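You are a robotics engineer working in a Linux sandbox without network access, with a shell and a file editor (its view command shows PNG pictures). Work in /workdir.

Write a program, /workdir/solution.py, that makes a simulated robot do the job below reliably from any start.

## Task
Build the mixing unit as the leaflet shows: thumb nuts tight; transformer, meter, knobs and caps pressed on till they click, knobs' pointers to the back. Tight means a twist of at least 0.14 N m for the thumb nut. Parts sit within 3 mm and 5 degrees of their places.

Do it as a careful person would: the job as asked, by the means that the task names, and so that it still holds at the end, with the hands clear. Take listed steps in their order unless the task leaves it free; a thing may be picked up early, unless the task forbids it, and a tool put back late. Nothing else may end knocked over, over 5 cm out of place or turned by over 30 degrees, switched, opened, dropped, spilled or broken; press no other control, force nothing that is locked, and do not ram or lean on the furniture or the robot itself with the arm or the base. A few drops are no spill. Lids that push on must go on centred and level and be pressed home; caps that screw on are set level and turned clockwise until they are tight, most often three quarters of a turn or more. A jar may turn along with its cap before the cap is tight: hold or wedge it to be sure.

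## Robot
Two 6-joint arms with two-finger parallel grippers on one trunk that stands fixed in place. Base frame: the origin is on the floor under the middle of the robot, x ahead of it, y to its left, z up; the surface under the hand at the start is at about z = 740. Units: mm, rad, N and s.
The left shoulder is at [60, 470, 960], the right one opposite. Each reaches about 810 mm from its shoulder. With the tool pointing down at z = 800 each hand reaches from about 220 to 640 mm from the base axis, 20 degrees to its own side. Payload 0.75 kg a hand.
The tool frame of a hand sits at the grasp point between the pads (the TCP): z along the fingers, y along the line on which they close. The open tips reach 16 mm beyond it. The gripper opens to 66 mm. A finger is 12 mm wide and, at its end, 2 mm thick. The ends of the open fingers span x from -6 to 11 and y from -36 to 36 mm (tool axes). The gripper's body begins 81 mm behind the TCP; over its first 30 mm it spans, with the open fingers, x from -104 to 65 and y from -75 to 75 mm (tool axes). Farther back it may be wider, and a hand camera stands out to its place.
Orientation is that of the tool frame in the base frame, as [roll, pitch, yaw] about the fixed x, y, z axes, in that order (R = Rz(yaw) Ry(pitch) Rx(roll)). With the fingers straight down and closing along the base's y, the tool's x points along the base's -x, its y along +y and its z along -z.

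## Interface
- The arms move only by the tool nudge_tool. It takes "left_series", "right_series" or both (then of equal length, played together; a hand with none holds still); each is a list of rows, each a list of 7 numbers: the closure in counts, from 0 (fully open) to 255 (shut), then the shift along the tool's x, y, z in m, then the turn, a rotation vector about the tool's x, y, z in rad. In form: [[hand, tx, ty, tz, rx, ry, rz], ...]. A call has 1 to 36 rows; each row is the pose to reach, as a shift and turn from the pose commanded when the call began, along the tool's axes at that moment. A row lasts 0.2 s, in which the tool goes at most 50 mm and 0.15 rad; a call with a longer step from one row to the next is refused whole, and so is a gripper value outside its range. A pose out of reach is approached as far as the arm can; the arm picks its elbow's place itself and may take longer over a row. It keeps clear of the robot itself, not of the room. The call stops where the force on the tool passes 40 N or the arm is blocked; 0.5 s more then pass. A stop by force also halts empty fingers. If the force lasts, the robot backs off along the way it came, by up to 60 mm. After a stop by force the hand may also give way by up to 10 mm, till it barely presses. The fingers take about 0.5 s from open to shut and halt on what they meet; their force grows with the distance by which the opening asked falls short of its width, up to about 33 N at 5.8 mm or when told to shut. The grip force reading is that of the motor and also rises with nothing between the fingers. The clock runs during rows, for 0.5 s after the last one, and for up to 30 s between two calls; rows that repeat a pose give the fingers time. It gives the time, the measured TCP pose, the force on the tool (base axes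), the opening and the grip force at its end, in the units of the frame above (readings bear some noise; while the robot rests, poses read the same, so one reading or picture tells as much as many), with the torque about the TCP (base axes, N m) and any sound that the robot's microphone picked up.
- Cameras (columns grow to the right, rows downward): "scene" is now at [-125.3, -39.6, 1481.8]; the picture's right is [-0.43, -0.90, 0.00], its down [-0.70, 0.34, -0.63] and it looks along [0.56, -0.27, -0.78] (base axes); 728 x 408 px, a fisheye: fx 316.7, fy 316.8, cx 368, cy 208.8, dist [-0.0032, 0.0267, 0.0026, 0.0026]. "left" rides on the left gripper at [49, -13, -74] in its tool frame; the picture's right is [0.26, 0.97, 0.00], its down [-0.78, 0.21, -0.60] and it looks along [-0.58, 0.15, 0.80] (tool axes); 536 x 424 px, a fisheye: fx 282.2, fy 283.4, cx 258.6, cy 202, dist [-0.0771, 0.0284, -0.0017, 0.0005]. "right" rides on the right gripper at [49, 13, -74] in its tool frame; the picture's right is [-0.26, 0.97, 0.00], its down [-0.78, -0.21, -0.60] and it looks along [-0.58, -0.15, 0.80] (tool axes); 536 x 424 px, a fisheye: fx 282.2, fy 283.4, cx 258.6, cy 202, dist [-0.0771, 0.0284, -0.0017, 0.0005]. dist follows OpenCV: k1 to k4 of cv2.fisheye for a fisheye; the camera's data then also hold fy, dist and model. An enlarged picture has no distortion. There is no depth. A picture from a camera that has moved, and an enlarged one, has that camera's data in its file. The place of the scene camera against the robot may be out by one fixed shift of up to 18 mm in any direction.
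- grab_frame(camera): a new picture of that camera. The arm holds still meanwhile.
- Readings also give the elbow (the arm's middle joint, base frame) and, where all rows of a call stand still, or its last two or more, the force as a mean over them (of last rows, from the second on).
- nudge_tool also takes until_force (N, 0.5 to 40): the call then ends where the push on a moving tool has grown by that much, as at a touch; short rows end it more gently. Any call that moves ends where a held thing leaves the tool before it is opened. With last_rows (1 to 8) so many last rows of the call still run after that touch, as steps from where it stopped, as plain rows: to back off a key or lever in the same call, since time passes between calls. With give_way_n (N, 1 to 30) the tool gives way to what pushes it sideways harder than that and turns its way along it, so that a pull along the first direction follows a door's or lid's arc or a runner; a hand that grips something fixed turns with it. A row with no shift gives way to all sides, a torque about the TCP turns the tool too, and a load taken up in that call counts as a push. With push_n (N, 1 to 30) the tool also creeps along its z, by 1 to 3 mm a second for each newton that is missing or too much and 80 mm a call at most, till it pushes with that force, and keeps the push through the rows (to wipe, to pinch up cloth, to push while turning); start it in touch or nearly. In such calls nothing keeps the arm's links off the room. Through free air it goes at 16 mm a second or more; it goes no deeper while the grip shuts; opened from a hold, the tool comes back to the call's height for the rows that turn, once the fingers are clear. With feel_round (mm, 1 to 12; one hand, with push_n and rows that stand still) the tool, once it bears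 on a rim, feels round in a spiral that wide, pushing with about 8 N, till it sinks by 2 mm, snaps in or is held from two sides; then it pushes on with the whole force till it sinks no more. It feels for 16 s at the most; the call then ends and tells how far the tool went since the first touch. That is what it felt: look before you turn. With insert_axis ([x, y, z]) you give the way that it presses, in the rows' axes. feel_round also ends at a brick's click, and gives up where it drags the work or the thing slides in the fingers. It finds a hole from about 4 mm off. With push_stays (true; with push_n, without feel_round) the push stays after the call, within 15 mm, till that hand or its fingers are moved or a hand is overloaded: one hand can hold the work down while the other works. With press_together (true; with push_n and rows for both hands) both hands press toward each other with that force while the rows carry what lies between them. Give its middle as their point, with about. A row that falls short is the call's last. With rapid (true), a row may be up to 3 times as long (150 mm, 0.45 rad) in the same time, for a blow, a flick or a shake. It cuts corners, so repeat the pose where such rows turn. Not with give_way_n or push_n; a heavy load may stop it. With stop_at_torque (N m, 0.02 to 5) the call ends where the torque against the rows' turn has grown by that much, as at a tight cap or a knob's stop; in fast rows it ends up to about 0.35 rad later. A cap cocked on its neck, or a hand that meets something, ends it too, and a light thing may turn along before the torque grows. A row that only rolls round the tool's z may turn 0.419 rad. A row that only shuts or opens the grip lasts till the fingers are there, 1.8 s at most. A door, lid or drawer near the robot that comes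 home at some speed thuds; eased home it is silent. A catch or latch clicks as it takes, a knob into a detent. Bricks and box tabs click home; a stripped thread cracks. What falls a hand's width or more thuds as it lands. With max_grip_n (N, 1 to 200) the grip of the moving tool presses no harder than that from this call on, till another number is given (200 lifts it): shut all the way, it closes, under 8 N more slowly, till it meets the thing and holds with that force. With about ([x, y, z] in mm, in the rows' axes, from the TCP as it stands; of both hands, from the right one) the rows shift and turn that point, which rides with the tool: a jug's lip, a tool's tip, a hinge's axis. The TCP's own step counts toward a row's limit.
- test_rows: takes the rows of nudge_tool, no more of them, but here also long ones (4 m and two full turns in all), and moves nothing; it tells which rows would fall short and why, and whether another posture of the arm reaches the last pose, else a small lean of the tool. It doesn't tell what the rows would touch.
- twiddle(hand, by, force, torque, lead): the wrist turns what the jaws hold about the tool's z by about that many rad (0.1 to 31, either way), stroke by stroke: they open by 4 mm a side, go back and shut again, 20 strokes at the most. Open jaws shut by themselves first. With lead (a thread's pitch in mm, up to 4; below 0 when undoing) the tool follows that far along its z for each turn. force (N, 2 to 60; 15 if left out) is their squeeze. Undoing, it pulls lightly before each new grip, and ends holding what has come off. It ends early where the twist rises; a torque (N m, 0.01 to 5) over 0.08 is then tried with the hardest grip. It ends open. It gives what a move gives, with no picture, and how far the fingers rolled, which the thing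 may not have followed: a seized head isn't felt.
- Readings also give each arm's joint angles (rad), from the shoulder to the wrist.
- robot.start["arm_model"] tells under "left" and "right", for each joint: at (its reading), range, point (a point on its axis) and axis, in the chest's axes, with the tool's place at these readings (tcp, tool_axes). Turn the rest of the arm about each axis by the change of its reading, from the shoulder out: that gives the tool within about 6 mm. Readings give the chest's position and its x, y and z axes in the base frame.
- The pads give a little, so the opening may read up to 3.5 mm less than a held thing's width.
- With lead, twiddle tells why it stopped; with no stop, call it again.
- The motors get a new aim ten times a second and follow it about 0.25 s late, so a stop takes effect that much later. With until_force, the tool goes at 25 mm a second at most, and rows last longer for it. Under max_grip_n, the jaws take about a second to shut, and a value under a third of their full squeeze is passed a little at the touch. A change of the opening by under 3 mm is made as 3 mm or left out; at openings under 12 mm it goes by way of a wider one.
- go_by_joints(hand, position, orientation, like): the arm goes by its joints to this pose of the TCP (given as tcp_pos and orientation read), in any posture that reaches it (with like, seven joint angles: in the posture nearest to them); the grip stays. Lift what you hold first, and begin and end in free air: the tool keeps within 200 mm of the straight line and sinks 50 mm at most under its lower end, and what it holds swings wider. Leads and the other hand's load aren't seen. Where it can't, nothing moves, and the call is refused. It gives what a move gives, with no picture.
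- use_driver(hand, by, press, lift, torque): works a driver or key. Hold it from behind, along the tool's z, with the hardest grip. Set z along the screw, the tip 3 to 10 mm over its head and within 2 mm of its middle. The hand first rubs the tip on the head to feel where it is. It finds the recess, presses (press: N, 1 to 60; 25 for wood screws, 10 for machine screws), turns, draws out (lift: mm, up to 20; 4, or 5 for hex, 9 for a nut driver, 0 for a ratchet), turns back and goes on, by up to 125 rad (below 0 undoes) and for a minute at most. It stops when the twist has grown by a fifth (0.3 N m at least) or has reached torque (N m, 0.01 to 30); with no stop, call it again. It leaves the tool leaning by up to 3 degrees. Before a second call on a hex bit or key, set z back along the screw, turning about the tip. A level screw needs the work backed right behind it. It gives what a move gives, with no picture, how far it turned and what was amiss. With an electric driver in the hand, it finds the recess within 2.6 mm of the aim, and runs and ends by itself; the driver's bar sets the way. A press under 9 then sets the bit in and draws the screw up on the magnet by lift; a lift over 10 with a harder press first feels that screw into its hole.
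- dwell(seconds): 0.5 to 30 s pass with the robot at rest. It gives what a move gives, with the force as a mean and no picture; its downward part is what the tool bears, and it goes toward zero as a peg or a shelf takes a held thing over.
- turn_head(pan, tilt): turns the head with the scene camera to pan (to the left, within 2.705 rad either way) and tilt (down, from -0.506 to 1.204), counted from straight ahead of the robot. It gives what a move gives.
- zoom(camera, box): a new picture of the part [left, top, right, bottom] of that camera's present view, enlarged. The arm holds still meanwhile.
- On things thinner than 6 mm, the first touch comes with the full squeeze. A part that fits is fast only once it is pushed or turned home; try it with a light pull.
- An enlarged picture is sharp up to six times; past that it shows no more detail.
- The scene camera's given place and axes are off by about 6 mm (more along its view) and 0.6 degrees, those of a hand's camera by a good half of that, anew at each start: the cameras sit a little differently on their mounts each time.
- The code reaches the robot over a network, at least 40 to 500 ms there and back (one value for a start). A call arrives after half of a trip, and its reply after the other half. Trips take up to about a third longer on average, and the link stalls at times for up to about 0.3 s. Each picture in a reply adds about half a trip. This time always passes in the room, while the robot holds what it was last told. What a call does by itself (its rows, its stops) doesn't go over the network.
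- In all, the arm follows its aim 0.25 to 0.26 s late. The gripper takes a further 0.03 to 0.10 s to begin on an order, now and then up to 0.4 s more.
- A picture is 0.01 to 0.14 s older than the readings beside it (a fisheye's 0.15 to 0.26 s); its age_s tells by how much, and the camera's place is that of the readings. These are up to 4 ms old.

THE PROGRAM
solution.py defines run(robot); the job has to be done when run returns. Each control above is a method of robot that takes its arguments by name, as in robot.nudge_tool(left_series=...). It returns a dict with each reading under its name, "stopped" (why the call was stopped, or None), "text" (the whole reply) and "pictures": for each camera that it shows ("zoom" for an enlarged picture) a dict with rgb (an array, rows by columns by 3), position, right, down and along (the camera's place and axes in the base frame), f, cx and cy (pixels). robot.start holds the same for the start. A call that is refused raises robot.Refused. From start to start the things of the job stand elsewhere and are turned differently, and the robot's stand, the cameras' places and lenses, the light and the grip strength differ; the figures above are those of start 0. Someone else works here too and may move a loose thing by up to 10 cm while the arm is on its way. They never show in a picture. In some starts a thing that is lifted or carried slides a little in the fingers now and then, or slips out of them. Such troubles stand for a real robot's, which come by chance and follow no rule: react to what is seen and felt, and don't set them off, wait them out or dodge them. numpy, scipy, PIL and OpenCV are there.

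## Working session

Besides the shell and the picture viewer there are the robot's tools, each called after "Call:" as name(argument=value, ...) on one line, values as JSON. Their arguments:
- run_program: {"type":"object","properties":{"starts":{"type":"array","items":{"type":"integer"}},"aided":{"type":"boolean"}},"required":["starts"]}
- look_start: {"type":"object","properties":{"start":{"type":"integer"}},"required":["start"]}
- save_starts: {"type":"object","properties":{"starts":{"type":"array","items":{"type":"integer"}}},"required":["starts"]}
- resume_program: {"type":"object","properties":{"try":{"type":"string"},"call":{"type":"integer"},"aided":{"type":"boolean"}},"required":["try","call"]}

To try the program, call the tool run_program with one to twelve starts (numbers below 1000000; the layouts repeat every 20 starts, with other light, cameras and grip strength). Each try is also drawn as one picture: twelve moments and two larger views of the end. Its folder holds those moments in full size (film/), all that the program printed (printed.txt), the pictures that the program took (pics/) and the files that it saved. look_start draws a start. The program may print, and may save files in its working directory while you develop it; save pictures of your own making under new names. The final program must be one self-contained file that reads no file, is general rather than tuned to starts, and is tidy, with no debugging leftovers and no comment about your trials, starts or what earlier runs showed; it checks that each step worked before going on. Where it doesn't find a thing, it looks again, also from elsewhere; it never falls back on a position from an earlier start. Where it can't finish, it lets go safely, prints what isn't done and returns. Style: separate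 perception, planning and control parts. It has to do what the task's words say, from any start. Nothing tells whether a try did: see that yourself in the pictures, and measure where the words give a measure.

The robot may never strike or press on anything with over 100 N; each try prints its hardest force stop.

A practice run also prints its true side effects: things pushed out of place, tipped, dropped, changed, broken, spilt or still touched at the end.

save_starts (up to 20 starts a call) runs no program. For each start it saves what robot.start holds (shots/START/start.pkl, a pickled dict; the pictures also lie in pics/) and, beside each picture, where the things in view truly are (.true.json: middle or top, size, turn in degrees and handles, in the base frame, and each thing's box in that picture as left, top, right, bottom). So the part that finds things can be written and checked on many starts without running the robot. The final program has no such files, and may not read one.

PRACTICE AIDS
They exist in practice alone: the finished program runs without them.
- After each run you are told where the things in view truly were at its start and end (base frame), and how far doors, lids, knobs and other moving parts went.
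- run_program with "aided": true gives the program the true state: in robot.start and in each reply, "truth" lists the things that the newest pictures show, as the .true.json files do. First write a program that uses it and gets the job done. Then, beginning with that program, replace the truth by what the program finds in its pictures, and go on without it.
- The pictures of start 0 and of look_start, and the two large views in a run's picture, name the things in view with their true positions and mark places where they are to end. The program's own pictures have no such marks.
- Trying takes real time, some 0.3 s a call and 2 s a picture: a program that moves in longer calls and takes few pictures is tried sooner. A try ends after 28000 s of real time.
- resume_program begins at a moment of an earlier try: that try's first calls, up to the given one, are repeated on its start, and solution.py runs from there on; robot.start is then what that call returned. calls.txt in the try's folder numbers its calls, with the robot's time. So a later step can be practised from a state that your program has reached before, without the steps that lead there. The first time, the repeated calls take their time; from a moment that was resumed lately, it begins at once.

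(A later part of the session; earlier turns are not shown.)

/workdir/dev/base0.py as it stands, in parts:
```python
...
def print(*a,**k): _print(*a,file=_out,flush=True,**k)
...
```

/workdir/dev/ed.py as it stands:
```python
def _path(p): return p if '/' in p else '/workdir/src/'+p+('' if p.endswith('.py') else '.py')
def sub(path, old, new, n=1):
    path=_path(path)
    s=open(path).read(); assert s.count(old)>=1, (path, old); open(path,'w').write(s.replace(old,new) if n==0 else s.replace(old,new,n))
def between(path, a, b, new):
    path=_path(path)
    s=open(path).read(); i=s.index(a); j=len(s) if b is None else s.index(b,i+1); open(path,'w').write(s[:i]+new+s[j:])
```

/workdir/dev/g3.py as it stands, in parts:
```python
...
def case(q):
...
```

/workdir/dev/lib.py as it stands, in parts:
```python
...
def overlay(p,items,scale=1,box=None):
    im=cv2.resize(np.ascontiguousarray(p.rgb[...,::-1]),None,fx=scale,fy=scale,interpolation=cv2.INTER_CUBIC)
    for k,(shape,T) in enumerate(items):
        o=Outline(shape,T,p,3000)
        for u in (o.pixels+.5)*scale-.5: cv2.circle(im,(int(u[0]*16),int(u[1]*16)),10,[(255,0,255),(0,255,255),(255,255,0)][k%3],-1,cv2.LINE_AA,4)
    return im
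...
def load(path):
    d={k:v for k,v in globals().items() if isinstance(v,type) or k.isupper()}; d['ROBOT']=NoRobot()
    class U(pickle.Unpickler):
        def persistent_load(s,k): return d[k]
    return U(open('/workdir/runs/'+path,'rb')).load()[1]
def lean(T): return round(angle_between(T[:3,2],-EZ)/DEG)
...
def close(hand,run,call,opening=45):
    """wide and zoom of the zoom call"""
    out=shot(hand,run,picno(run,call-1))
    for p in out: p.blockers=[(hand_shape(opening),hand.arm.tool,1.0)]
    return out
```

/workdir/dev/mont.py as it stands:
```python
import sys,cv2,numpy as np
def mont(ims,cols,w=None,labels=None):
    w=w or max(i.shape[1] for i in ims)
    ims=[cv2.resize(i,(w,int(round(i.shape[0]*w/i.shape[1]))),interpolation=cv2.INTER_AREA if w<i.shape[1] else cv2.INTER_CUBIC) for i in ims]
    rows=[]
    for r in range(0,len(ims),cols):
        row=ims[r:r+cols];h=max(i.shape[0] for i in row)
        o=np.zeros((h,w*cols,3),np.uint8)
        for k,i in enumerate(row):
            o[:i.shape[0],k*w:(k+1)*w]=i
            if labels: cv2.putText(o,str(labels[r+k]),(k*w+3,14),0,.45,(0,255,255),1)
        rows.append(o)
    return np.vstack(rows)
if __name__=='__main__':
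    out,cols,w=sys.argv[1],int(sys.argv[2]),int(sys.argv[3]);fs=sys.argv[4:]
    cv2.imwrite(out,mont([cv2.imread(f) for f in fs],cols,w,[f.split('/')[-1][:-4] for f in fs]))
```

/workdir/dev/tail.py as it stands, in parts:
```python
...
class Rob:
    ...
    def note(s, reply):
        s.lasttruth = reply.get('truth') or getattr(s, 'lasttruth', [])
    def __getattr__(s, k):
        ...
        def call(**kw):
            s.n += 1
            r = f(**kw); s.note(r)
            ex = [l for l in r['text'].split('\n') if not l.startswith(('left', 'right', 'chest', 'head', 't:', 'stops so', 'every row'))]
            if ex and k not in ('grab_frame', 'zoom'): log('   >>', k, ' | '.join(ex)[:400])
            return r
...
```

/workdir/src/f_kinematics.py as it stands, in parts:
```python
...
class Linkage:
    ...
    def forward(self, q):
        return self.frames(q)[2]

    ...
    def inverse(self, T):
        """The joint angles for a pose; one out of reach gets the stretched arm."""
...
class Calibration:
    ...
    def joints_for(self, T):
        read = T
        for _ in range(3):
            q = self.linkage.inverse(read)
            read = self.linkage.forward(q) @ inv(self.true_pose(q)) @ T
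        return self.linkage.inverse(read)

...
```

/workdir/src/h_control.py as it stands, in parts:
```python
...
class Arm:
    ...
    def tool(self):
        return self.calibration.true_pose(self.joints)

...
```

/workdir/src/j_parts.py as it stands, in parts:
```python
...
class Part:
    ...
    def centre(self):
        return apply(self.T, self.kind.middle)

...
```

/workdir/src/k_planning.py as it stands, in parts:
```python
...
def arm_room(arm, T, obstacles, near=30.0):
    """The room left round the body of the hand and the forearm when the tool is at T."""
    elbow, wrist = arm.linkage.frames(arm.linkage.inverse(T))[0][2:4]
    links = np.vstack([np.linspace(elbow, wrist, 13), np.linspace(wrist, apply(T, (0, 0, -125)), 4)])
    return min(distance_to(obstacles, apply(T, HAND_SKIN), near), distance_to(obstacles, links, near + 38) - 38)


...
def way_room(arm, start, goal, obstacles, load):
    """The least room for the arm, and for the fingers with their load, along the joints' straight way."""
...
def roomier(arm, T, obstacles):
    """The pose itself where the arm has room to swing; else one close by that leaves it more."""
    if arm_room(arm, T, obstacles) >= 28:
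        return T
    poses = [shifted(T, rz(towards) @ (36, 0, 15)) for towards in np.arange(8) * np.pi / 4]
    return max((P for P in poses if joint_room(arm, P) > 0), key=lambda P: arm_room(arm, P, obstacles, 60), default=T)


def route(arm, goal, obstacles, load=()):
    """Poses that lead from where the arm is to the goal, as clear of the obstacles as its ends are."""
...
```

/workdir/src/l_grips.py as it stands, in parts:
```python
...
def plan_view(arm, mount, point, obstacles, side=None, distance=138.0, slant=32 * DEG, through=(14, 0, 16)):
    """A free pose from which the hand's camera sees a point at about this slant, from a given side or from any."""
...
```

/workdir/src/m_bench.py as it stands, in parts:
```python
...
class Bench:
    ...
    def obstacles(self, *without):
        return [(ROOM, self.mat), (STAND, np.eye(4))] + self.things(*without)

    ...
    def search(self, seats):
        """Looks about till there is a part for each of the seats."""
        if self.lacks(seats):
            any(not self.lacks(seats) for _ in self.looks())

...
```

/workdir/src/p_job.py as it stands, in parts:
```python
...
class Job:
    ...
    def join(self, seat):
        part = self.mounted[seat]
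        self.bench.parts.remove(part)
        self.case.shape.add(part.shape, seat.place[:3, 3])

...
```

```bash
cd /workdir; dev/t 034
```

```text
== 034_start140 [1425 2098s] END 17 dips 28 relays 4
  step 3 [174 331s] TROUBLE it found no way there; nothing moved
  step 7 [583 964s]    >> nudge_tool stopped in row 6 (right hand): the held thing left the tool; the commanded pose is now the measured one
  step 8 [709 1152s]    >> nudge_tool stopped in row 9 (right hand): the held thing left the tool; the commanded pose is now the measured one
  step 8 [719 1172s] TROUBLE the fingers did not close on the thumb nut
  step 8 [742 1210s]    >> nudge_tool stopped in row 12 (right hand): the held thing left the tool; the commanded pose is now the measured one
  step 9 [887 1413s]    >> nudge_tool stopped in row 9 (right hand): the held thing left the tool; the commanded pose is now the measured one
  step 17 [1398 2057s] TROUBLE the green fader cap is out of reach
  step 17 [1405 2066s] TROUBLE the green fader cap is out of reach
  step 17 [1410 2075s] TROUBLE the green fader cap is out of reach
  step 17 [1415 2082s] TROUBLE the green fader cap is out of reach
  step 17 [1420 2090s] TROUBLE the green fader cap is out of reach
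Not done: the green fader cap at [-52.1   8. ] and the 2 steps after it.
== 034_start141 [1604 2451s] END 11 dips 38 relays 4
  step 9 [811 1192s] TROUBLE it found no way there; nothing moved
  step 10 [1042 1477s] TROUBLE the master knob does not go in
  step 10 [1150 1586s] TROUBLE the master knob does not go in
  step 11 [1211 1664s]    >> go_by_joints stopped (right hand): the force on the tool passed its limit at 46 N (the readings are from after the stop); the commanded pose 
  step 11 [1211 1664s] TROUBLE the arm was stopped on its way
  step 11 [1212 1671s]    >> go_by_joints heard: thud, thud, thud, thud
  step 11 [1255 1814s] TROUBLE it found no way there; nothing moved
  step 11 [1375 2020s] TROUBLE no red gain knob is to be seen
  step 11 [1484 2209s] TROUBLE no red gain knob is to be seen
  step 11 [1597 2413s] TROUBLE no red gain knob is to be seen
Not done: the red gain knob at [22. 80.] and the 8 steps after it.
== 034_start142 [593 991s] END 6 dips 7 relays 3
  step 6 [471 827s] TROUBLE the thumb nut has seized before it is down
  step 6 [494 860s]    >> nudge_tool stopped in row 10 (right hand): the held thing left the tool; the commanded pose is now the measured one
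  step 6 [500 866s] TROUBLE the thumb nut is no longer between the fingers
  step 6 [522 896s]    >> nudge_tool stopped in row 9 (right hand): the held thing left the tool; the commanded pose is now the measured one
  step 6 [528 902s] TROUBLE the thumb nut is no longer between the fingers
  step 6 [551 935s]    >> nudge_tool stopped in row 10 (right hand): the held thing left the tool; the commanded pose is now the measured one
  step 6 [557 940s] TROUBLE the thumb nut is no longer between the fingers
  step 6 [580 971s]    >> nudge_tool stopped in row 10 (right hand): the held thing left the tool; the commanded pose is now the measured one
  step 6 [586 977s] TROUBLE the thumb nut is no longer between the fingers
Not done: the thumb nut at [ 77. 117.] and the 13 steps after it.
== 034_start143 [1455 2758s] END 8 dips 17 relays 5
  step 2 [153 370s] TROUBLE the board is not in the hand as it should be
  step 2 [169 451s] TROUBLE the board is out of reach
  step 2 [210 558s] TROUBLE the board is not in the hand as it should be
  step 2 [252 694s] TROUBLE the board is not in the hand as it should be
  step 4 [434 1035s] TROUBLE it found no way there; nothing moved
  step 6 [678 1410s]    >> nudge_tool stopped in row 13 (right hand): the held thing left the tool; the commanded pose is now the measured one
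  step 6 [684 1420s] TROUBLE the thumb nut is no longer between the fingers
  step 6 [707 1461s]    >> nudge_tool stopped in row 17 (right hand): the held thing left the tool; the commanded pose is now the measured one
  step 6 [713 1470s] TROUBLE the thumb nut is no longer between the fingers
  step 6 [736 1510s]    >> nudge_tool stopped in row 13 (right hand): the held thing left the tool; the commanded pose is now the measured one
  step 6 [742 1519s] TROUBLE the thumb nut is no longer between the fingers
  step 6 [764 1557s]    >> nudge_tool stopped in row 9 (right hand): the held thing left the tool; the commanded pose is now the measured one
  step 6 [770 1564s] TROUBLE the thumb nut is no longer between the fingers
  step 6 [794 1597s]    >> nudge_tool stopped in row 7 (right hand): the held thing left the tool; the commanded pose is now the measured one
Not done: the thumb nut at [  77. -117.] and the 11 steps after it.
== 034_start145 [541 1031s] END 7 dips 6 relays 2
  step 7 [457 826s] TROUBLE the arm was stopped on its way
  step 7 [505 964s] TROUBLE the thumb nut is out of reach
  step 7 [524 1005s] TROUBLE the thumb nut is out of reach
  step 7 [531 1015s] TROUBLE the thumb nut is out of reach
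  step 7 [536 1024s] TROUBLE the thumb nut is out of reach
Not done: the thumb nut at [ -77. -117.] and the 12 steps after it.
== 034_start151 [1157 1763s] END 11 dips 20 relays 9
  step 4 [256 494s]    >> go_by_joints stopped (right hand): the force on the tool passed its limit at 40 N (the readings are from after the stop); the commanded pose is 
  step 4 [256 494s] TROUBLE the arm was stopped on its way
  step 9 [932 1468s]    >> nudge_tool stopped in row 6 (right hand): the held thing left the tool; the commanded pose is now the measured one
  step 11 [1008 1556s] TROUBLE there is no free way for the arm
  step 11 [1009 1557s] TROUBLE it found no way there; nothing moved
  step 11 [1114 1715s] TROUBLE the red gain knob does not lie as it seemed to
  step 11 [1132 1737s] TROUBLE the red gain knob does not lie as it seemed to
  step 11 [1150 1755s] TROUBLE the red gain knob does not lie as it seemed to
Not done: the red gain knob at [22. 80.] and the 8 steps after it.
```

```bash
cd /workdir; awk '/STEP 10 /,/thud/' runs/034_start141/out.txt | grep -v "settle\|] parts\|sight case\|refound" | cut -c1-200 | head -120
```

```text
[944 1386s] STEP 10 the master knob at [-40. -74.]
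[944 1386s] case needs 2
[950 1391s]     view right ('master knob', 0.95, 175, array([393.2, -84.4, 755.9]), 0, 130, 37)
[950 1391s] fit master knob 0.12 0
[955 1394s]     track 0.9 [-0.07 -0.06 -0.24  1.06  3.32  3.65]
[958 1397s]     at grip [-0.04 -0.31 -1.51 -6.05 -4.75  1.33]
[963 1402s]     hold 0.88 [ -0.52  -0.1    0.04 -10.47  -0.2    3.59] 27.0
[969 1407s]     hold 0.84 [ 0.17 -0.09  0.05  4.18  0.24  0.28] 27.0
[969 1407s]     seat 0.81 147 [-0.35 -0.1   0.06] [0.03 0.05 0.14]
[976 1414s]    dip (0, 0) sunk -0.12 [ 1.15 -0.14 10.42 -3.08 -7.57  0.04] [-0.7, -0.9, 4.1]
[981 1418s]     hold 0.85 [ 0.05  0.01 -0.02 -1.88  1.26  0.46] 27.0
[981 1419s]     seat 0.86 150 [-0.41 -0.12  0.04] [0.03 0.05 0.14]
[984 1422s]    dip (0, 0) sunk -0.4 [ 0.83 -0.36 10.7  -6.03  3.67  9.45] [-0.3, 0.2, 7.5]
[989 1428s]    dip (0.9, 0) sunk -0.26 [ 1.54 -0.   10.56  1.37  0.69 -1.42] [-1.8, -0.9, 5.7]
[995 1434s]    dip (-0.9, 0) sunk -0.23 [-0.96 -0.87 10.53  1.04 15.73 -6.6 ] [-1.3, -0.4, -0.7]
[1002 1441s]    dip (0, 0.9) sunk -0.15 [ 0.49  0.85 10.45 15.09 11.41 -4.46] [-2.0, -0.4, 8.6]
[1005 1445s]    dip (0, -0.9) sunk -0.38 [ 0.45 -0.67 10.68  5.62 10.35  1.5 ] [-1.0, -0.8, 4.2]
[1010 1449s]     hold 0.86 [-0.06 -0.03  0.    1.67 -3.86 -1.13] 27.0
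[1010 1450s]     seat 0.85 146 [-0.32 -0.07  0.06] [0.03 0.05 0.15]
[1017 1456s]    dip (0, 0) sunk -0.19 [ 1.08 -0.24 10.49  0.23 -5.13 10.67] [-2.7, -1.3, 2.1]
[1020 1458s]    dip (1.1, 1.1) sunk -0.06 [ 1.61  0.6  10.36  6.58 -3.8  -3.3 ] [-1.6, 0.6, 3.0]
[1027 1464s]    dip (-1.1, -1.1) sunk -0.15 [-1.74 -1.47 10.45  5.4  14.31 -0.6 ] [-2.3, -1.3, 5.1]
[1034 1470s]    dip (1.1, -1.1) sunk 0.15 [ 1.55 -0.75 10.15 11.48 -1.32  1.7 ] [1.0, -0.3, 4.6]
[1041 1476s]    dip (-1.1, 1.1) sunk -0.08 [-0.76 -0.89 10.38 20.73 13.55  3.54] [-1.0, -0.1, 0.2]
[1042 1477s] TROUBLE the master knob does not go in
[1053 1496s]     put [ -2.08  -4.95  -0.79 -16.16  12.53   1.24]
[1055 1497s] case needs 2
[1060 1501s]     view right ('master knob', 0.96, 177, array([394.8, -67.1, 756.1]), 0, 134, 37)
[1060 1501s] fit master knob 0.06 0
[1065 1504s]     track 0.92 [ 0.76  0.42 -0.38  0.26  6.7   6.69]
[1068 1506s]     at grip [ 0.58 -0.17  0.31 -0.21 -9.27  1.65]
[1072 1509s]     hold 0.9 [-0.64 -0.15 -1.1  10.92 -1.42  1.18] 27.0
[1077 1514s]     hold 0.87 [-0.06 -0.02  0.1  -1.54 -1.84 -2.8 ] 27.0
[1077 1514s]     seat 0.81 174 [-0.27  0.28  0.04] [0.05 0.03 0.15]
[1080 1518s]    dip (0, 0) sunk 0.31 [-0.72 -0.3   9.99 -6.75  5.43  7.99] [-1.7, -0.3, 0.8]
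[1084 1522s]     hold 0.88 [-0.03 -0.04  0.03  1.   -1.27 -0.2 ] 27.0
[1084 1522s]     seat 0.8 154 [-0.21 -0.09  0.03] [0.05 0.03 0.15]
[1091 1529s]    dip (0, 0) sunk 0.99 [ 0.    0.07  9.31 13.1   7.54 -7.12] [-0.1, 0.1, -0.4]
[1094 1532s]    dip (0.9, 0) sunk 0.12 [ 0.78  0.37 10.18 13.51  3.96 -6.17] [-1.6, -1.6, 7.7]
[1100 1538s]    dip (-0.9, 0) sunk -0.02 [-0.96 -0.   10.32 15.06 10.44  4.96] [-2.1, -0.2, -0.6]
[1107 1545s]    dip (0, 0.9) sunk 0.78 [-0.47  0.78  9.52 21.4  10.52 -5.87] [-2.5, -0.7, 0.4]
[1114 1551s]    dip (0, -0.9) sunk -0.67 [ 0.94 -1.3  10.97 18.24  5.21  0.96] [-1.1, -0.6, 6.7]
[1119 1556s]     hold 0.88 [ 0.    0.01  0.01 -1.89  1.41 -0.02] 27.0
[1119 1556s]     seat 0.77 156 [-0.26  0.19  0.03] [0.05 0.03 0.15]
[1126 1562s]    dip (0, 0) sunk -0.19 [ 0.31  0.43 10.49 -4.32 -4.64 -6.71] [0.7, 0.0, 1.1]
[1133 1568s]    dip (1.1, 1.1) sunk -0.42 [  2.62   1.41  10.72   4.09 -10.83   1.29] [-0.4, -1.2, 5.5]
[1137 1572s]    dip (-1.1, -1.1) sunk -0.47 [-0.72 -1.24 10.77 -8.35  6.37 -7.55] [-1.9, -1.4, 6.0]
[1142 1577s]    dip (1.1, -1.1) sunk -0.58 [ 1.73 -0.51 10.88 -5.61 -5.89  1.24] [0.7, 1.2, 5.0]
[1149 1585s]    dip (-1.1, 1.1) sunk 0.11 [-1.74  0.56 10.19  3.96 11.38 -1.28] [0.9, -1.2, 1.5]
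[1150 1586s] TROUBLE the master knob does not go in
[1161 1603s]     put [ -0.68  -2.38  -0.54 -10.38   8.33  -3.61]
[1163 1605s] case needs 2
[1168 1608s]     view right ('master knob', 0.95, 170, array([395.5, -64.8, 756.3]), 0, 119, 43)
[1168 1608s] fit master knob 0.0 0
[1172 1610s]     track 0.93 [ 0.59 -0.04 -0.72  2.29  0.75  8.8 ]
[1174 1611s]     at grip [ 0.65 -0.66  1.3   0.08  0.65 -1.35]
[1178 1614s]     hold 0.92 [-0.19 -0.13 -1.58  1.3  -7.55  8.16] 26.6
[1183 1618s]     hold 0.9 [-0.03 -0.06  0.2   2.03  1.67 -0.77] 26.6
[1183 1618s]     seat 0.8 174 [-0.26  0.    0.04] [0.05 0.03 0.14]
[1188 1623s]    dip (0, 0) sunk 2.35 [-0.9   0.33  7.95  2.73  0.2  -1.16] [1.6, 1.2, -0.7]
[1189 1625s]    sunk [-0.51  0.35  1.06  2.75  0.19 -1.15]
[1190 1628s]    press 8 [ 0.4   0.1   0.86 -0.56 -1.45  0.98] [-4.2, -1.6, 4.9] 0
[1191 1631s]    >> nudge_tool heard: snap
[1191 1631s]    press 15 [ 0.09 -0.09 -0.23  0.09  0.02  3.  ] [-2.0, -0.7, 3.5] 1
[1195 1634s]    mounted master knob [0.86, 0.86, 0.86] [-0.28  0.17  0.76 -6.17  2.55  2.61] [([410.0, -324.0, 804.0], [796.0, 813.0], -91.0, 0)]
[1195 1634s] CHECKPOINT s10 call 1195
[1195 1634s] STEP 11 the red gain knob at [22. 80.]
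[1195 1634s] case needs 2
[1203 1647s]     view left ('meter', 0.42, 63, array([300.7,  97.5, 760.7]), 90, 68, 55)
[1209 1656s]     view right ('meter', 0.28, 19, array([ 612.6, -169.5,  766.3]), 7, 51, 61)
[1211 1664s]    >> go_by_joints stopped (right hand): the force on the tool passed its limit at 46 N (the readings are from after the stop); the commanded pose is now the measured one
[1211 1664s] TROUBLE the arm was stopped on its way
[1212 1671s]    >> go_by_joints heard: thud, thud, thud, thud
```

View /workdir/runs/034_start141/film.png

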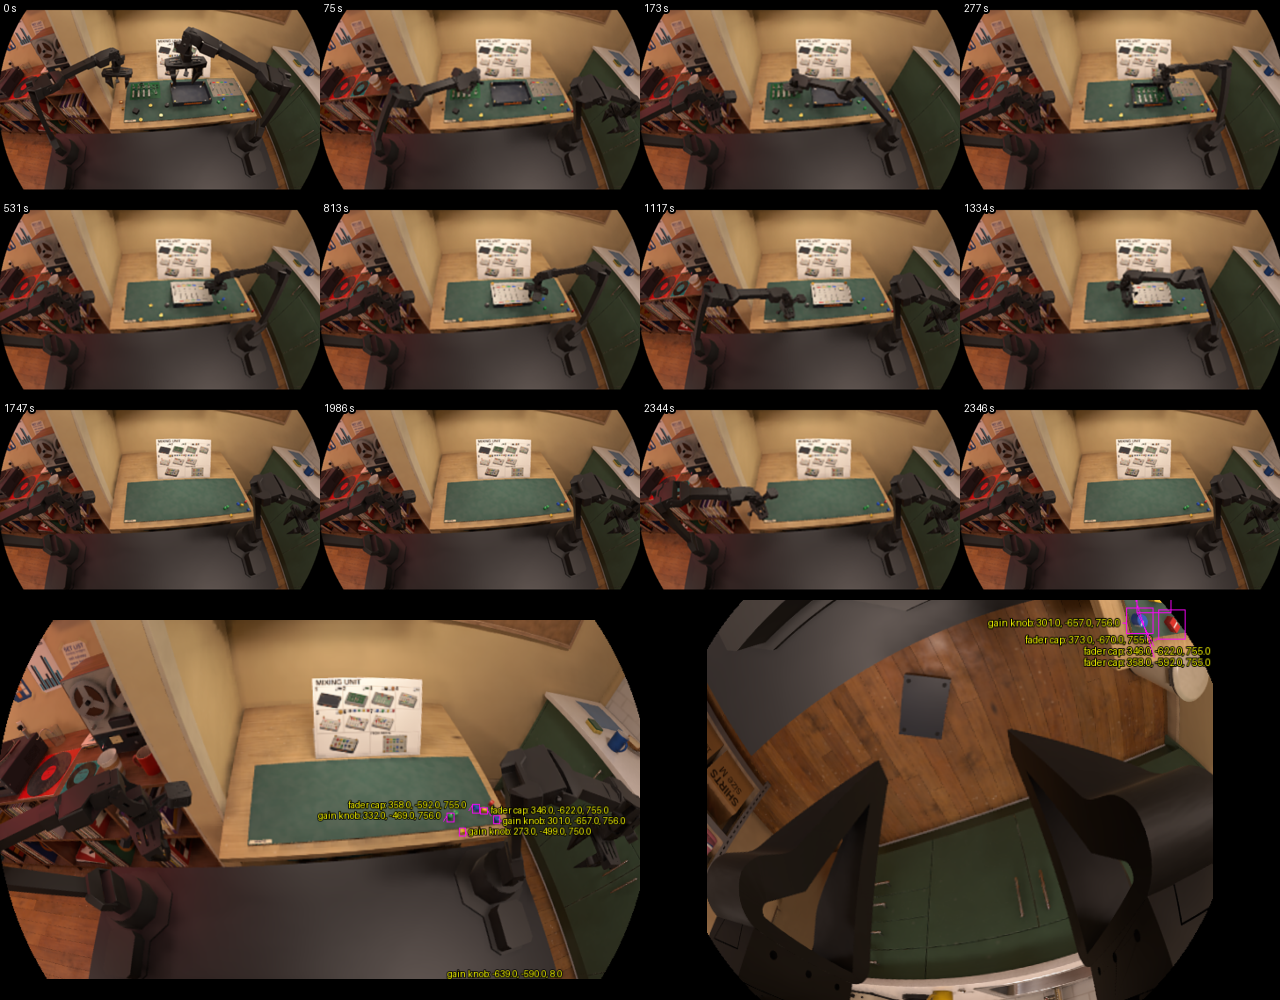

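```bash
cd /workdir; ls runs/034_start141 | head -40 | tr '\n' ' '; sed -n 1203,1214p runs/034_start141/calls.txt | cut -c1-400; ls runs/034_start141/film; awk '/STEP 11 /,0' runs/034_start141/out.txt | head -8 | cut -c1-330; cat src/f_kinematics.py | sed -n 1,60p
```

```text
calls.txt film film.png out.txt ov pics printed.txt s0.ck s1.ck s10.ck s2.ck s3.ck s4.ck s5.ck s6.ck s7.ck s8.ck s9.ck solution.py 1203 1662.5 s go_by_joints
1204 1666.1 s go_by_joints
1205 1668.1 s nudge_tool
1206 1669.5 s nudge_tool
1207 1669.5 s grab_frame
1208 1669.7 s zoom
1209 1674.9 s nudge_tool
1210 1677.1 s go_by_joints
1211 1679.7 s go_by_joints
1212 1679.8 s grab_frame
1213 1679.9 s zoom
1214 1680.0 s zoom
00_0s.png
01_75s.png
02_173s.png
03_277s.png
04_531s.png
05_813s.png
06_1117s.png
07_1334s.png
08_1747s.png
09_1986s.png
10_2344s.png
11_2346s.png
[1195 1634s] STEP 11 the red gain knob at [22. 80.]
[1195 1634s] case needs 2
[1199 1638s] parts [('yellow fader cap', [347.0, -625.0, 755.0], 0), ('red fader cap', [374.0, -673.0, 756.0], 0), ('blue fader cap', [411.0, -491.0, 756.0], 0), ('blue gain knob', [302.0, -660.0, 756.0], 0), ('green gain knob', [334.0, -473.0, 756.0], 0), ('yellow gain knob', [275.0, -502.0, 750.0], 90), ('green fader cap', [38
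[1203 1647s]     view left ('meter', 0.42, 63, array([300.7,  97.5, 760.7]), 90, 68, 55)
[1209 1656s]     view right ('meter', 0.28, 19, array([ 612.6, -169.5,  766.3]), 7, 51, 61)
[1211 1664s]    >> go_by_joints stopped (right hand): the force on the tool passed its limit at 46 N (the readings are from after the stop); the commanded pose is now the measured one
[1211 1664s] TROUBLE the arm was stopped on its way
[1212 1671s]    >> go_by_joints heard: thud, thud, thud, thud
# =====================================================================================
# The arm's geometry, and the calibration that tells where a hand truly is
# =====================================================================================

UPPER_ARM, FOREARM, HAND, ELBOW_OFFSET = 305.9, 300.0, 199.8, 0.1965
JOINT_RANGE = np.array([[-3.054, 3.054], [-1.815, 1.222], [0.035, 3.107],
                        [-3.054, 3.054], [-1.833, 2.199], [-3.054, 3.054]])
DOWN = np.diag([-1.0, 1.0, -1.0])


def tool_axes(yaw, lean=0.0, towards=0.0):
    """Fingers down and turned by yaw, then leaned so that the tips point towards a heading."""
    return rz(towards) @ ry(-lean) @ rz(yaw - towards) @ DOWN


class Linkage:
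    """The joints of one arm, as its readings have them."""

    def __init__(self, name):
        self.sense = 1 if name == "right" else -1
        self.shoulder = np.array([60.0, -470.0 * self.sense, 960.0])

    def frames(self, q):
        """A point on each joint's axis, the axes, and the pose of the tool."""
        s = self.sense
        waist = rz(s * q[0])
        elbow = self.shoulder + waist @ ry(q[1] + ELBOW_OFFSET)[:, 2] * UPPER_ARM
        forearm = waist @ ry(q[1] + q[2])
        wrist = elbow + forearm[:, 2] * FOREARM
        hand = forearm @ rz(s * q[3]) @ ry(q[4])
        origins = np.array([self.shoulder, self.shoulder, elbow, wrist, wrist, wrist])
        axes = np.array([s * EZ, waist[:, 1], waist[:, 1], s * forearm[:, 2], hand[:, 1], s * hand[:, 2]])
        return origins, axes, pose(hand @ rz(s * q[5]), wrist + hand[:, 2] * HAND)

    def forward(self, q):
        return self.frames(q)[2]

    def wrist_offset(self, T):
        return T[:3, 3] - T[:3, 2] * HAND - self.shoulder

    def inverse(self, T):
        """The joint angles for a pose; one out of reach gets the stretched arm."""
        w = self.wrist_offset(T)
        d = norm(w)
        bend = np.arccos(np.clip((d * d - UPPER_ARM ** 2 - FOREARM ** 2) / (2 * UPPER_ARM * FOREARM), -1, 1))
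        rise = np.arccos(w[2] / d) - np.arctan2(FOREARM * np.sin(bend), UPPER_ARM + FOREARM * np.cos(bend))
        W = (rz(heading(w)) @ ry(rise + bend)).T @ T[:3, :3]
        s = self.sense
        return np.array([s * heading(w), rise - ELBOW_OFFSET, bend + ELBOW_OFFSET, s * heading(W[:, 2]),
                         np.arccos(np.clip(W[2, 2], -1, 1)), s * np.arctan2(W[2, 1], -W[2, 0])])

    def weight_levers(self, q):
        """About the torque, in N m, that the arm's own weight puts on each joint."""
        origins, axes, T = self.frames(q)
        masses = [(0.8, origins[1:3].mean(0), 2), (0.9, origins[2:4].mean(0), 3), (0.9, apply(T, (-15, 0, -110)), 6)]
        return sum(-9.81e-3 * mass * twists(origins, axes, centre)[2] * (np.arange(6) < joints)
                   for mass, centre, joints in masses)


class Calibration:
```

```bash
cd /workdir/dev; cat > r1.py <<'E'
exec(open('/workdir/dev/lib.py').read())
run='034_start141'
j=load(run+'/s10.ck'); b=j.bench; h=b.right; arm=h.arm
print('doubts',np.array(b.doubts).round(), 'lost',b.lost_at)
print([(p.name,p.centre.round().tolist()) for p in b.parts])
w,z=close(h,run,1209,50)
print('tool',arm.tool[:3,3],lean(arm.tool),arm.joints,'case',b.case.T[:3,3])
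ob=b.obstacles(); here=arm.tool
start=roomier(arm,here,ob); print(arm_room(arm,here,ob),start[:3,3],arm_room(arm,start,ob))
arm.read=arm.linkage.forward(arm.calibration.joints_for(start))
for d in b.doubts:
    T=plan_view(arm,h.camera.mount,d,ob)
    if T is None: continue
    end=roomier(arm,T,ob); st=route(arm,end,ob)
    P=[arm.tool]+(st or [])
    print(d.round(),len(P)-1,[way_room(arm,a,c,ob,[]).round().tolist() for a,c in zip(P,P[1:])],[p[:3,3].round().tolist() for p in P[1:]], arm.linkage.inverse(P[1]) if st else None)
cv2.imwrite('/tmp/r59.png',overlay(w,[(b.case.shape,b.case.T)],1.5))
E
python3 r1.py; grep "^\[1199" ../runs/034_start141/out.txt | tail -c 300; grep -h "found no way" -B3 ../runs/034_start1{40,43,51}/out.txt | cut -c1-150
```

```text
doubts [[300. 173. 754.]
 [300. 119. 754.]
 [300. 173. 754.]
 [300. 119. 754.]
 [300. 173. 754.]
 [300. 119. 754.]
 [300. 121. 754.]
 [300. 173. 754.]
 [300. 121. 754.]
 [300. 173. 754.]
 [300. 121. 754.]
 [300. 173. 754.]] lost [395.53 -63.91 755.95]
[('yellow fader cap', [347.0, -625.0, 755.0]), ('red fader cap', [374.0, -673.0, 756.0]), ('blue fader cap', [411.0, -491.0, 756.0]), ('blue gain knob', [302.0, -660.0, 756.0]), ('green gain knob', [334.0, -473.0, 756.0]), ('yellow gain knob', [275.0, -502.0, 750.0]), ('green fader cap', [389.0, -443.0, 756.0])]
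0), ('red fader cap', [374.0, -673.0, 756.0], 0), ('blue fader cap', [411.0, -491.0, 756.0], 0), ('blue gain knob', [302.0, -660.0, 756.0], 0), ('green gain knob', [334.0, -473.0, 756.0], 0), ('yellow gain knob', [275.0, -502.0, 750.0], 90), ('green fader cap', [389.0, -443.0, 756.0], 0)] doubts 13
[168 324s]       settle [ 0.14 -0.54 -0.24 -0.01  0.02 -0.11] [ 0.    1.95  0.    5.26 -2.98 -7.91]
[168 324s]     at grip [ 0.    0.32  0.68  0.69 -1.67  4.27]
[173 330s]     hold 0.78 [ 0.09 -0.67  1.04 40.89 50.47 22.07] 30.8
[174 331s] TROUBLE it found no way there; nothing moved
--
[428 1027s]       settle [ 0.21 -0.59  0.17 -0.06 -0.03 -0.06] [  0.     0.     0.    11.56   0.   -11.35]
[428 1027s]     at grip [-0.34  0.74 -0.48  4.71  2.    2.21]
[433 1034s]     hold 0.91 [ 1.31 -0.14 -0.78  0.16  4.75  0.24] 20.4
[434 1035s] TROUBLE it found no way there; nothing moved
--
[1004 1551s] case needs 8
[1008 1555s] parts [('yellow fader cap', [322.0, -518.0, 755.0], 0), ('blue fader cap', [359.0, -481.0, 755.0], 0), ('yellow gain knob', [355.0, -583.
[1008 1556s] TROUBLE there is no free way for the arm
[1009 1557s] TROUBLE it found no way there; nothing movedTraceback (most recent call last):
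  File "/workdir/dev/r1.py", line 6, in <module>
    w,z=close(h,run,1209,50)
    ^^^
ValueError: not enough values to unpack (expected 2, got 0)
```

View /tmp/r59.png

```text
The path /tmp/r59.png does not exist. Please provide a valid path.
```

```bash
cd /workdir; ls runs/034_start141/pics/*.png | wc -l; grep -c "grab_frame\|zoom" runs/034_start141/calls.txt; ls runs/034_start141/pics/*.png | sed 's/.*\///' | sort -n | awk -F_ '{print $1}' | uniq | awk 'NR>1&&$1!=p+1{print p,"->",$1} {p=$1} END{print p}'; du -sh runs; df -h /workdir | tail -1; ls runs/034_start141/ov | grep "^12[01]"
```

```text
654
651
000 -> 006
010 -> 014
015 -> 017
018 -> 020
021 -> 025
025 -> 027
028 -> 031
031 -> 033
034 -> 036
036 -> 039
040 -> 042
043 -> 046
047 -> 049
049 -> 052
053 -> 055
059 -> 063
064 -> 066
067 -> 069
070 -> 074
074 -> 076
078 -> 081
081 -> 083
084 -> 087
088 -> 090
091 -> 094
095 -> 097
098 -> 100
101 -> 104
105 -> 107
111 -> 115
115 -> 126
126 -> 130
130 -> 138
138 -> 140
140 -> 143
143 -> 145
145 -> 154
154 -> 156
156 -> 163
164 -> 168
170 -> 174
176 -> 183
185 -> 196
197 -> 202
203 -> 208
209 -> 213
214 -> 230
231 -> 235
236 -> 241
243 -> 247
249 -> 254
256 -> 262
264 -> 276
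277 -> 282
284 -> 291
293 -> 297
298 -> 309
310 -> 321
322 -> 325
326 -> 339
340 -> 345
345 -> 352
352 -> 354
354 -> 356
356 -> 358
358 -> 367
367 -> 369
369 -> 371
371 -> 379
379 -> 381
381 -> 383
383 -> 392
392 -> 394
394 -> 396
396 -> 404
404 -> 407
407 -> 409
409 -> 417
417 -> 419
419 -> 424
425 -> 429
430 -> 436
437 -> 440
441 -> 449
450 -> 458
459 -> 462
464 -> 470
472 -> 479
481 -> 489
491 -> 498
500 -> 508
510 -> 517
519 -> 527
529 -> 536
538 -> 550
552 -> 557
559 -> 562
564 -> 570
572 -> 576
577 -> 583
584 -> 587
588 -> 594
596 -> 604
606 -> 613
615 -> 631
633 -> 639
641 -> 648
650 -> 658
660 -> 666
668 -> 678
680 -> 683
684 -> 689
691 -> 697
699 -> 703
704 -> 713
714 -> 723
724 -> 728
729 -> 735
737 -> 744
746 -> 753
755 -> 763
765 -> 772
774 -> 781
783 -> 790
792 -> 800
802 -> 816
818 -> 822
823 -> 828
830 -> 835
837 -> 847
848 -> 851
853 -> 859
861 -> 865
869 -> 878
879 -> 883
885 -> 890
892 -> 895
896 -> 904
905 -> 908
909 -> 916
918 -> 924
926 -> 933
935 -> 942
944 -> 951
953 -> 961
963 -> 970
972 -> 979
981 -> 995
997 -> 1001
1003 -> 1007
1009 -> 1015
1017 -> 1021
1023 -> 1033
1035 -> 1062
1064 -> 1100
1104 -> 1113
1115 -> 1118
1120 -> 1126
1127 -> 1131
1132 -> 1138
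1139 -> 1173
1175 -> 1209
1213 -> 1222
1224 -> 1227
1228 -> 1233
1234 -> 1238
1239 -> 1250
1251 -> 1253
1255 -> 1258
1259 -> 1264
1265 -> 1269
1273 -> 1275
1276 -> 1279
1280 -> 1282
1284 -> 1286
1287 -> 1290
1292 -> 1294
1295 -> 1297
1301 -> 1303
1305 -> 1307
1309 -> 1313
1317 -> 1319
1321 -> 1324
1325 -> 1327
1329 -> 1331
1332 -> 1335
1337 -> 1339
1340 -> 1342
1346 -> 1348
1350 -> 1352
1354 -> 1357
1358 -> 1361
1362 -> 1365
1366 -> 1370
1371 -> 1373
1374 -> 1376
1377 -> 1379
1380 -> 1382
1384 -> 1386
1388 -> 1390
1391 -> 1393
1395 -> 1397
1398 -> 1400
1401 -> 1403
1405 -> 1407
1408 -> 1412
1413 -> 1416
1417 -> 1419
1420 -> 1422
1423 -> 1426
1428 -> 1430
1432 -> 1435
1439 -> 1441
1443 -> 1446
1448 -> 1450
1452 -> 1454
1455 -> 1458
1460 -> 1462
1463 -> 1465
1469 -> 1471
1472 -> 1474
1476 -> 1479
1480 -> 1483
1484 -> 1486
1487 -> 1489
1491 -> 1494
1495 -> 1499
1500 -> 1502
1503 -> 1505
1507 -> 1509
1510 -> 1512
1514 -> 1516
1517 -> 1519
1520 -> 1522
1523 -> 1525
1527 -> 1529
1530 -> 1533
1534 -> 1537
1538 -> 1540
1541 -> 1545
1549 -> 1551
1553 -> 1556
1557 -> 1559
1561 -> 1563
1564 -> 1567
1569 -> 1571
1572 -> 1574
1578 -> 1580
1581 -> 1583
1585 -> 1588
1589 -> 1592
1593 -> 1595
1597 -> 1600
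1601 -> 1605
1606 -> 1608
1609 -> 1611
1613 -> 1615
1616 -> 1618
1619 -> 1621
1623 -> 1625
1626 -> 1628
1629 -> 1631
1632 -> 1634
1636 -> 1638
1639 -> 1642
1643 -> 1646
1647 -> 1649
1650 -> 1653
1655 -> 1659
1663
2.7G	runs
/dev/vda        252G  4.4G   77G   6% /
1203_view.jpg
1209_view.jpg
```

```bash
cd /workdir/dev; python3 - <<'E'
exec(open('/workdir/dev/ed.py').read())
sub('/workdir/dev/tail.py','''            s.n += 1
            r = f(**kw); s.note(r)''','''            r = f(**kw); s.n += 1; s.note(r)''')
E
sed -i 's/run,1209,50/run,1208,50/; s/^print(.doubts.*//; s/^print(\[(p.name.*//; s/for d in b.doubts:/for d in [np.array(x) for x in ([300,119,754.],[300,173,754.],[300,-700,754.])]:/' r1.py; python3 r1.py
```

```text
tool [ 585.48 -175.51  810.45] 12 [ 0.53  0.91  0.97 -0.04  1.05  0.25] case [ 454.55 -254.66  748.  ]
18.663183490462462 [ 549.48 -175.51  825.45] 30.0
[300. 119. 754.] 2 [[40.0, 8.0], [40, 30]] [[549.0, -176.0, 890.0], [297.0, 99.0, 808.0]] [ 0.56  0.7   1.09 -0.05  1.15  0.22]
[300. 173. 754.] 2 [[40.0, 8.0], [37.0, 30.0]] [[549.0, -176.0, 890.0], [291.0, 155.0, 808.0]] [ 0.56  0.7   1.09 -0.05  1.15  0.22]
[ 300. -700.  754.] 1 [[36.0, 8.0]] [[304.0, -681.0, 808.0]] [-0.59  0.21  2.28 -0.34  0.6   0.38]
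```

View /tmp/r59.png

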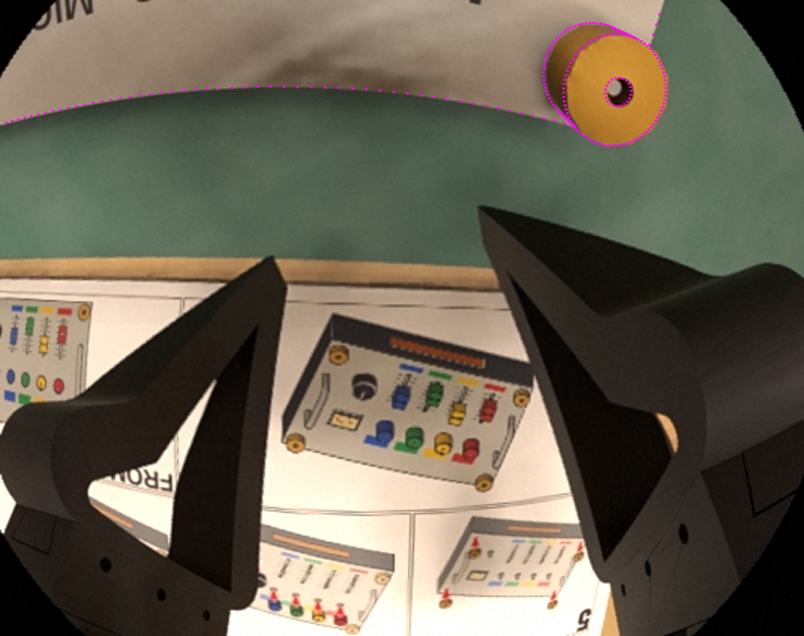

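```bash
cd /workdir; cat > dev/dips.py <<'E'
import re,sys,glob
for d in sorted(glob.glob(f'/workdir/runs/{sys.argv[1]}_start*')):
    print(d[-3:],end=': '); cur=None; out=[]
    for l in open(d+'/out.txt'):
        m=re.search(r'STEP (\d+)',l)
        if m: out.append([int(m[1]),0,'',''])
        if ' dip (' in l: out[-1][1]+=1
        m=re.search(r'\]\s+sunk \[(.*)\]',l)
        if m: v=[float(x) for x in m[1].split()]; out[-1][2]=f'({v[0]:.1f},{v[1]:.1f})'
        m=re.search(r'mounted .*?\] \[(.*?)\]',l)
        if m: v=[float(x) for x in m[1].split()]; out[-1][3]=f' z{v[2]:.1f}'+(f' a{v[5]/17.45:.0f}' if out[-1][0]>9 or out[-1][0]==3 else '')
    print(' | '.join(f's{k} {n}{a}{b}' for k,n,a,b in out if n))
E
python3 dev/dips.py 034; awk '/STEP 10 /,/STEP 11 /' runs/034_start140/out.txt | grep -v "settle\|] parts\|sight case\|refound" | cut -c1-170 | head -40;  awk '/STEP 17 /,/TROUBLE/' runs/034_start140/out.txt | grep -v "settle\|] parts\|sight case\|refound" | cut -c1-170 | head
```

```text
140: s2 1(0.5,0.5) | s3 2(-0.3,-0.3) z0.5 a1 | s4 1(-0.2,0.2) z0.8 | s5 1(0.7,0.4) | s6 5(-0.9,0.4) z0.9 | s7 2(-0.5,0.3) z0.5 | s8 1(-1.0,0.0) z-0.4 | s9 1(-0.7,0.2) z0.3 | s10 1(-0.1,0.7) z-0.8 a-10 | s11 2(-0.9,-0.1) z0.0 a-0 | s12 6(-0.5,-1.0) z0.2 a0 | s13 2(-0.5,-0.7) z-0.2 a0 | s14 1(-0.8,-1.4) z-0.4 a0 | s15 1(-0.3,-0.8) z2.0 a0 | s16 1(-0.3,-0.3) z0.6 a0
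141: s2 1(0.9,0.5) | s3 1(0.1,0.3) z1.6 a-2 | s4 2(-0.9,-0.6) z-1.0 | s5 5(0.3,0.0) | s6 2(-1.5,-0.1) z0.7 | s7 1(-0.1,0.4) z0.7 | s8 2(-0.8,0.4) z1.4 | s9 1(-0.9,0.3) z0.5 | s10 23(-0.5,0.3) z0.8 a0
142: s2 1(1.2,0.7) | s3 1(-1.6,-0.6) z0.1 a-0 | s4 1(-0.8,-0.1) z0.9 | s5 1(0.6,1.1) | s6 3(-0.3,0.5) z0.4
143: s2 4(2.2,0.5) | s3 2(-0.6,0.1) z0.9 a1 | s4 1(-0.5,-1.3) z1.4 | s5 4(-0.7,-0.9) | s6 3(0.3,0.2) z1.2 | s7 1(0.5,0.1) z-0.4 | s8 2(-0.3,0.3) z1.2
145: s2 1(0.7,0.7) | s3 1(0.4,-0.1) z0.8 a0 | s4 1(-0.7,-0.2) z1.3 | s5 1(-0.3,-0.9) | s6 2(0.1,-0.4) z-0.7
151: s2 1(0.4,0.5) | s3 3(-0.6,-0.2) z0.8 a1 | s4 1(-1.4,-0.2) z0.8 | s5 1(-0.2,0.6) | s6 1(-0.5,0.6) z-0.0 | s7 1(-0.8,0.6) z0.6 | s8 4(-0.9,0.6) z-0.1 | s9 4(-1.8,0.0) z0.6 | s10 4(-2.5,-0.1) z-0.1 a0
[914 1468s] STEP 10 the master knob at [-40. -74.]
[914 1468s] case needs 0
[919 1472s]     view right ('master knob', 0.94, 172, array([ 391.8, -147.5,  756.1]), 1, 130, 37)
[919 1472s] fit master knob 0.05 0
[923 1475s]     track 0.91 [ 0.58  0.05 -0.24 -1.34  7.24  4.22]
[926 1477s]     at grip [ 0.4   0.36  1.32 -0.38  0.28  0.62]
[930 1481s]     hold 0.9 [ 0.01 -0.25 -1.45 -0.38  2.27  4.39] 26.9
[935 1486s]     hold 0.89 [-0.28  0.09 -0.08  1.01 -2.33  0.7 ] 26.9
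[935 1486s]     seat 0.83 151 [-0.05 -0.4   0.05] [0.05 0.03 0.15]
[942 1493s]    dip (0, 0) sunk 1.77 [-0.73 -0.11  8.53 -8.39 11.2   9.41] [-1.0, 0.9, -0.3]
[943 1495s]    sunk [-0.13  0.66  0.95 -6.71  8.89 13.04]
[944 1498s]    press 8 [ 0.28  0.1   0.87 -1.46 -4.32  5.08] [-1.9, -1.3, 2.7] 0
[945 1501s]    >> nudge_tool heard: snap
[945 1501s]    press 15 [-0.3  -0.22 -0.23  1.17 -1.56  4.91] [-1.6, -0.3, -1.1] 1
[949 1505s]    mounted master knob [0.88, 0.88, 0.87] [  -0.27   -0.05   -0.79    0.69   -6.23 -178.3 ] [([420.0, -416.0, 804.0], [796.0, 813.0], -100.0, 0)]
[949 1505s] CHECKPOINT s10 call 949
[949 1505s] STEP 11 the red gain knob at [22. 80.]
[1331 1950s] STEP 17 the green fader cap at [-52.1   8. ]
[1331 1950s] case needs 0
[1338 1962s]     view right ('master knob', 0.04, -38, array([ 367.5, -566.5,  762.3]), 94, 1, 0)
[1341 1967s]     view right ('meter', 0.35, -3, array([ 479.4, -470.9,  761.2]), 90, 32, 0)
[1346 1976s]     view right ('meter', 0.67, 61, array([ 363.1, -800.7,  762.3]), 92, 11, 0)
[1351 1984s]     view right ('meter', 0.58, 44, array([ 495. , -815.7,  758.3]), 91, 7, 0)
[1358 1996s]     view right ('master knob', 0.02, -37, array([ 353.3, -584. ,  762.3]), 87, 1, 0)
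[1362 2002s]     view right ('meter', 0.33, 52, array([ 457.8, -467.3,  761.8]), 104, 65, 77)
[1370 2014s]     view right ('meter', 0.42, 42, array([ 370.6, -333.5,  760.8]), 88, 35, 53)
[1386 2038s]     view left ('meter', 0.44, 58, array([289.6,  75.7, 761.7]), 91, 30, 47)
```

```bash
cd /workdir; awk '/STEP 6 /,/TROUBLE the thumb nut is no/' runs/034_start142/out.txt | grep -v "settle\|] parts\|refound" | cut -c1-190 | tail -42
```

```text
[332 596s] STEP 6 the thumb nut at [ 77. 117.]
[332 596s] case needs 4
[337 601s]     view right ('thumb nut', 0.9, 82, array([365.7, -20.3, 756.4]), 1, 74, 120)
[337 601s] fit thumb nut 0.23 12
[341 604s]     track 0.87 [   0.92   -0.08    0.13   -9.01  -11.97 -160.7 ]
[344 606s]     at grip [-0.31 -0.05  0.67  4.67 -4.79 -0.21]
[349 611s]     hold 0.97 [-0.22 -0.09  0.07  7.67  6.84 -1.67] 20.8
[353 614s]     hold 0.96 [-0.31 -0.07  0.13  3.86  0.56 -0.86] 20.8
[353 615s]     sight case 0.91 144 [ 0.21  1.17 -0.1  -4.18 -6.24 -4.26]
[353 615s]     seat 0.88 60 [0.31 1.42 0.02] [0.09 0.05 0.15]
[360 623s]    dip (0, 0) sunk -1.26 [ 1.17  0.45 10.76  0.18 -1.32 -2.08] [2.1, 2.7, 2.2]
[364 627s]     hold 0.96 [ 0.28  0.01 -0.04 -0.29 -0.69  0.06] 20.8
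[364 627s]     sight case 0.9 137 [-0.92 -1.06  0.21 -5.19 -3.93  1.69]
[364 627s]     seat 0.89 60 [0.23 1.36 0.03] [0.09 0.04 0.15]
[371 635s]    dip (0, 0) sunk -1.2 [ 1.33  0.07 10.7  -0.54 -4.28 -6.36] [2.2, 0.7, 5.8]
[378 644s]    dip (0.9, 0) sunk 2.83 [-0.95  0.12  6.67 -5.26  6.71  0.45] [0.1, -0.9, -1.4]
[379 647s]    sunk [-0.28  0.54  5.16 -3.6   4.16  1.24]
[382 649s]     hold 0.94 [-0.11  0.01  0.07 -1.78 -4.55  0.35] 20.8
[385 652s]     sight case 0.83 230 [ 0.15  0.11 -0.42 -3.02 -5.68  0.54]
[386 653s]    mounted thumb nut [0.92, 0.92, 0.92] [-0.57  1.24  5.14 -1.98  2.87 -0.02] [([536.0, -139.0, 806.0], [799.0, 812.0], 170.0, 0)]
[398 673s]    stroke 0.91 [-0.66 -1.94 -0.17] 5.5 True [-0.05, 0.01, 0.05] 19.9 19.9
[407 692s]    stroke 0.88 [ 0.18 -1.85 -0.67] 5.5 True [0.05, 0.06, 0.03] 19.9 19.9
[416 712s]    stroke 0.9 [-0.01 -1.75 -1.63] 5.5 True [-0.02, -0.07, 0.02] 19.9 19.9
[425 733s]    stroke 0.88 [-0.05 -1.54 -2.03] 5.5 True [0.06, -0.1, 0.07] 19.9 19.9
[434 755s]    stroke 0.89 [-0.03 -1.25 -3.18] 5.5 True [-0.07, 0.04, 0.03] 19.9 19.9
[443 777s]    stroke 0.87 [-0.13 -1.2  -3.48] 5.5 True [0.09, -0.16, 0.03] 19.9 19.9
[452 798s]    stroke 0.91 [-0.3  -1.01 -4.42] 5.5 True [-0.05, 0.14, 0.11] 19.9 20.4
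[466 822s]    tighten [0.0, 0.14, 0.17, 0.16, 0.19, 0.25, 0.3]
[470 826s]     sight case 0.85 963 [-0.58 -0.08 -0.09 -0.28 -1.8   3.22]
[471 827s]    mounted thumb nut [0.9, 0.9, 0.91] [0.13 0.21 2.6  9.68 7.4  0.02] [([536.0, -138.0, 801.0], [794.0, 807.0], 158.0, 0)]
[471 827s] TROUBLE the thumb nut has seized before it is down
[478 841s] case needs 4
[481 845s]     sight case 0.85 427 [ 0.33  0.71 -0.18 -1.89 -5.77 -0.22]
[482 846s]    mounted thumb nut [0.95, 0.95, 0.33] [-0.18  1.23  0.2   4.41  5.72  0.01] [([536.0, -138.0, 801.0], [794.0, 807.0], 158.0, 0)]
[494 860s]    >> nudge_tool stopped in row 10 (right hand): the held thing left the tool; the commanded pose is now the measured one
[494 860s]    stroke 0.89 [-0.49 -1.96 -0.16] 5.5 False [0.04, -0.07, 0.02] 21.0 0.0
[500 866s] TROUBLE the thumb nut is no longer between the fingers
```

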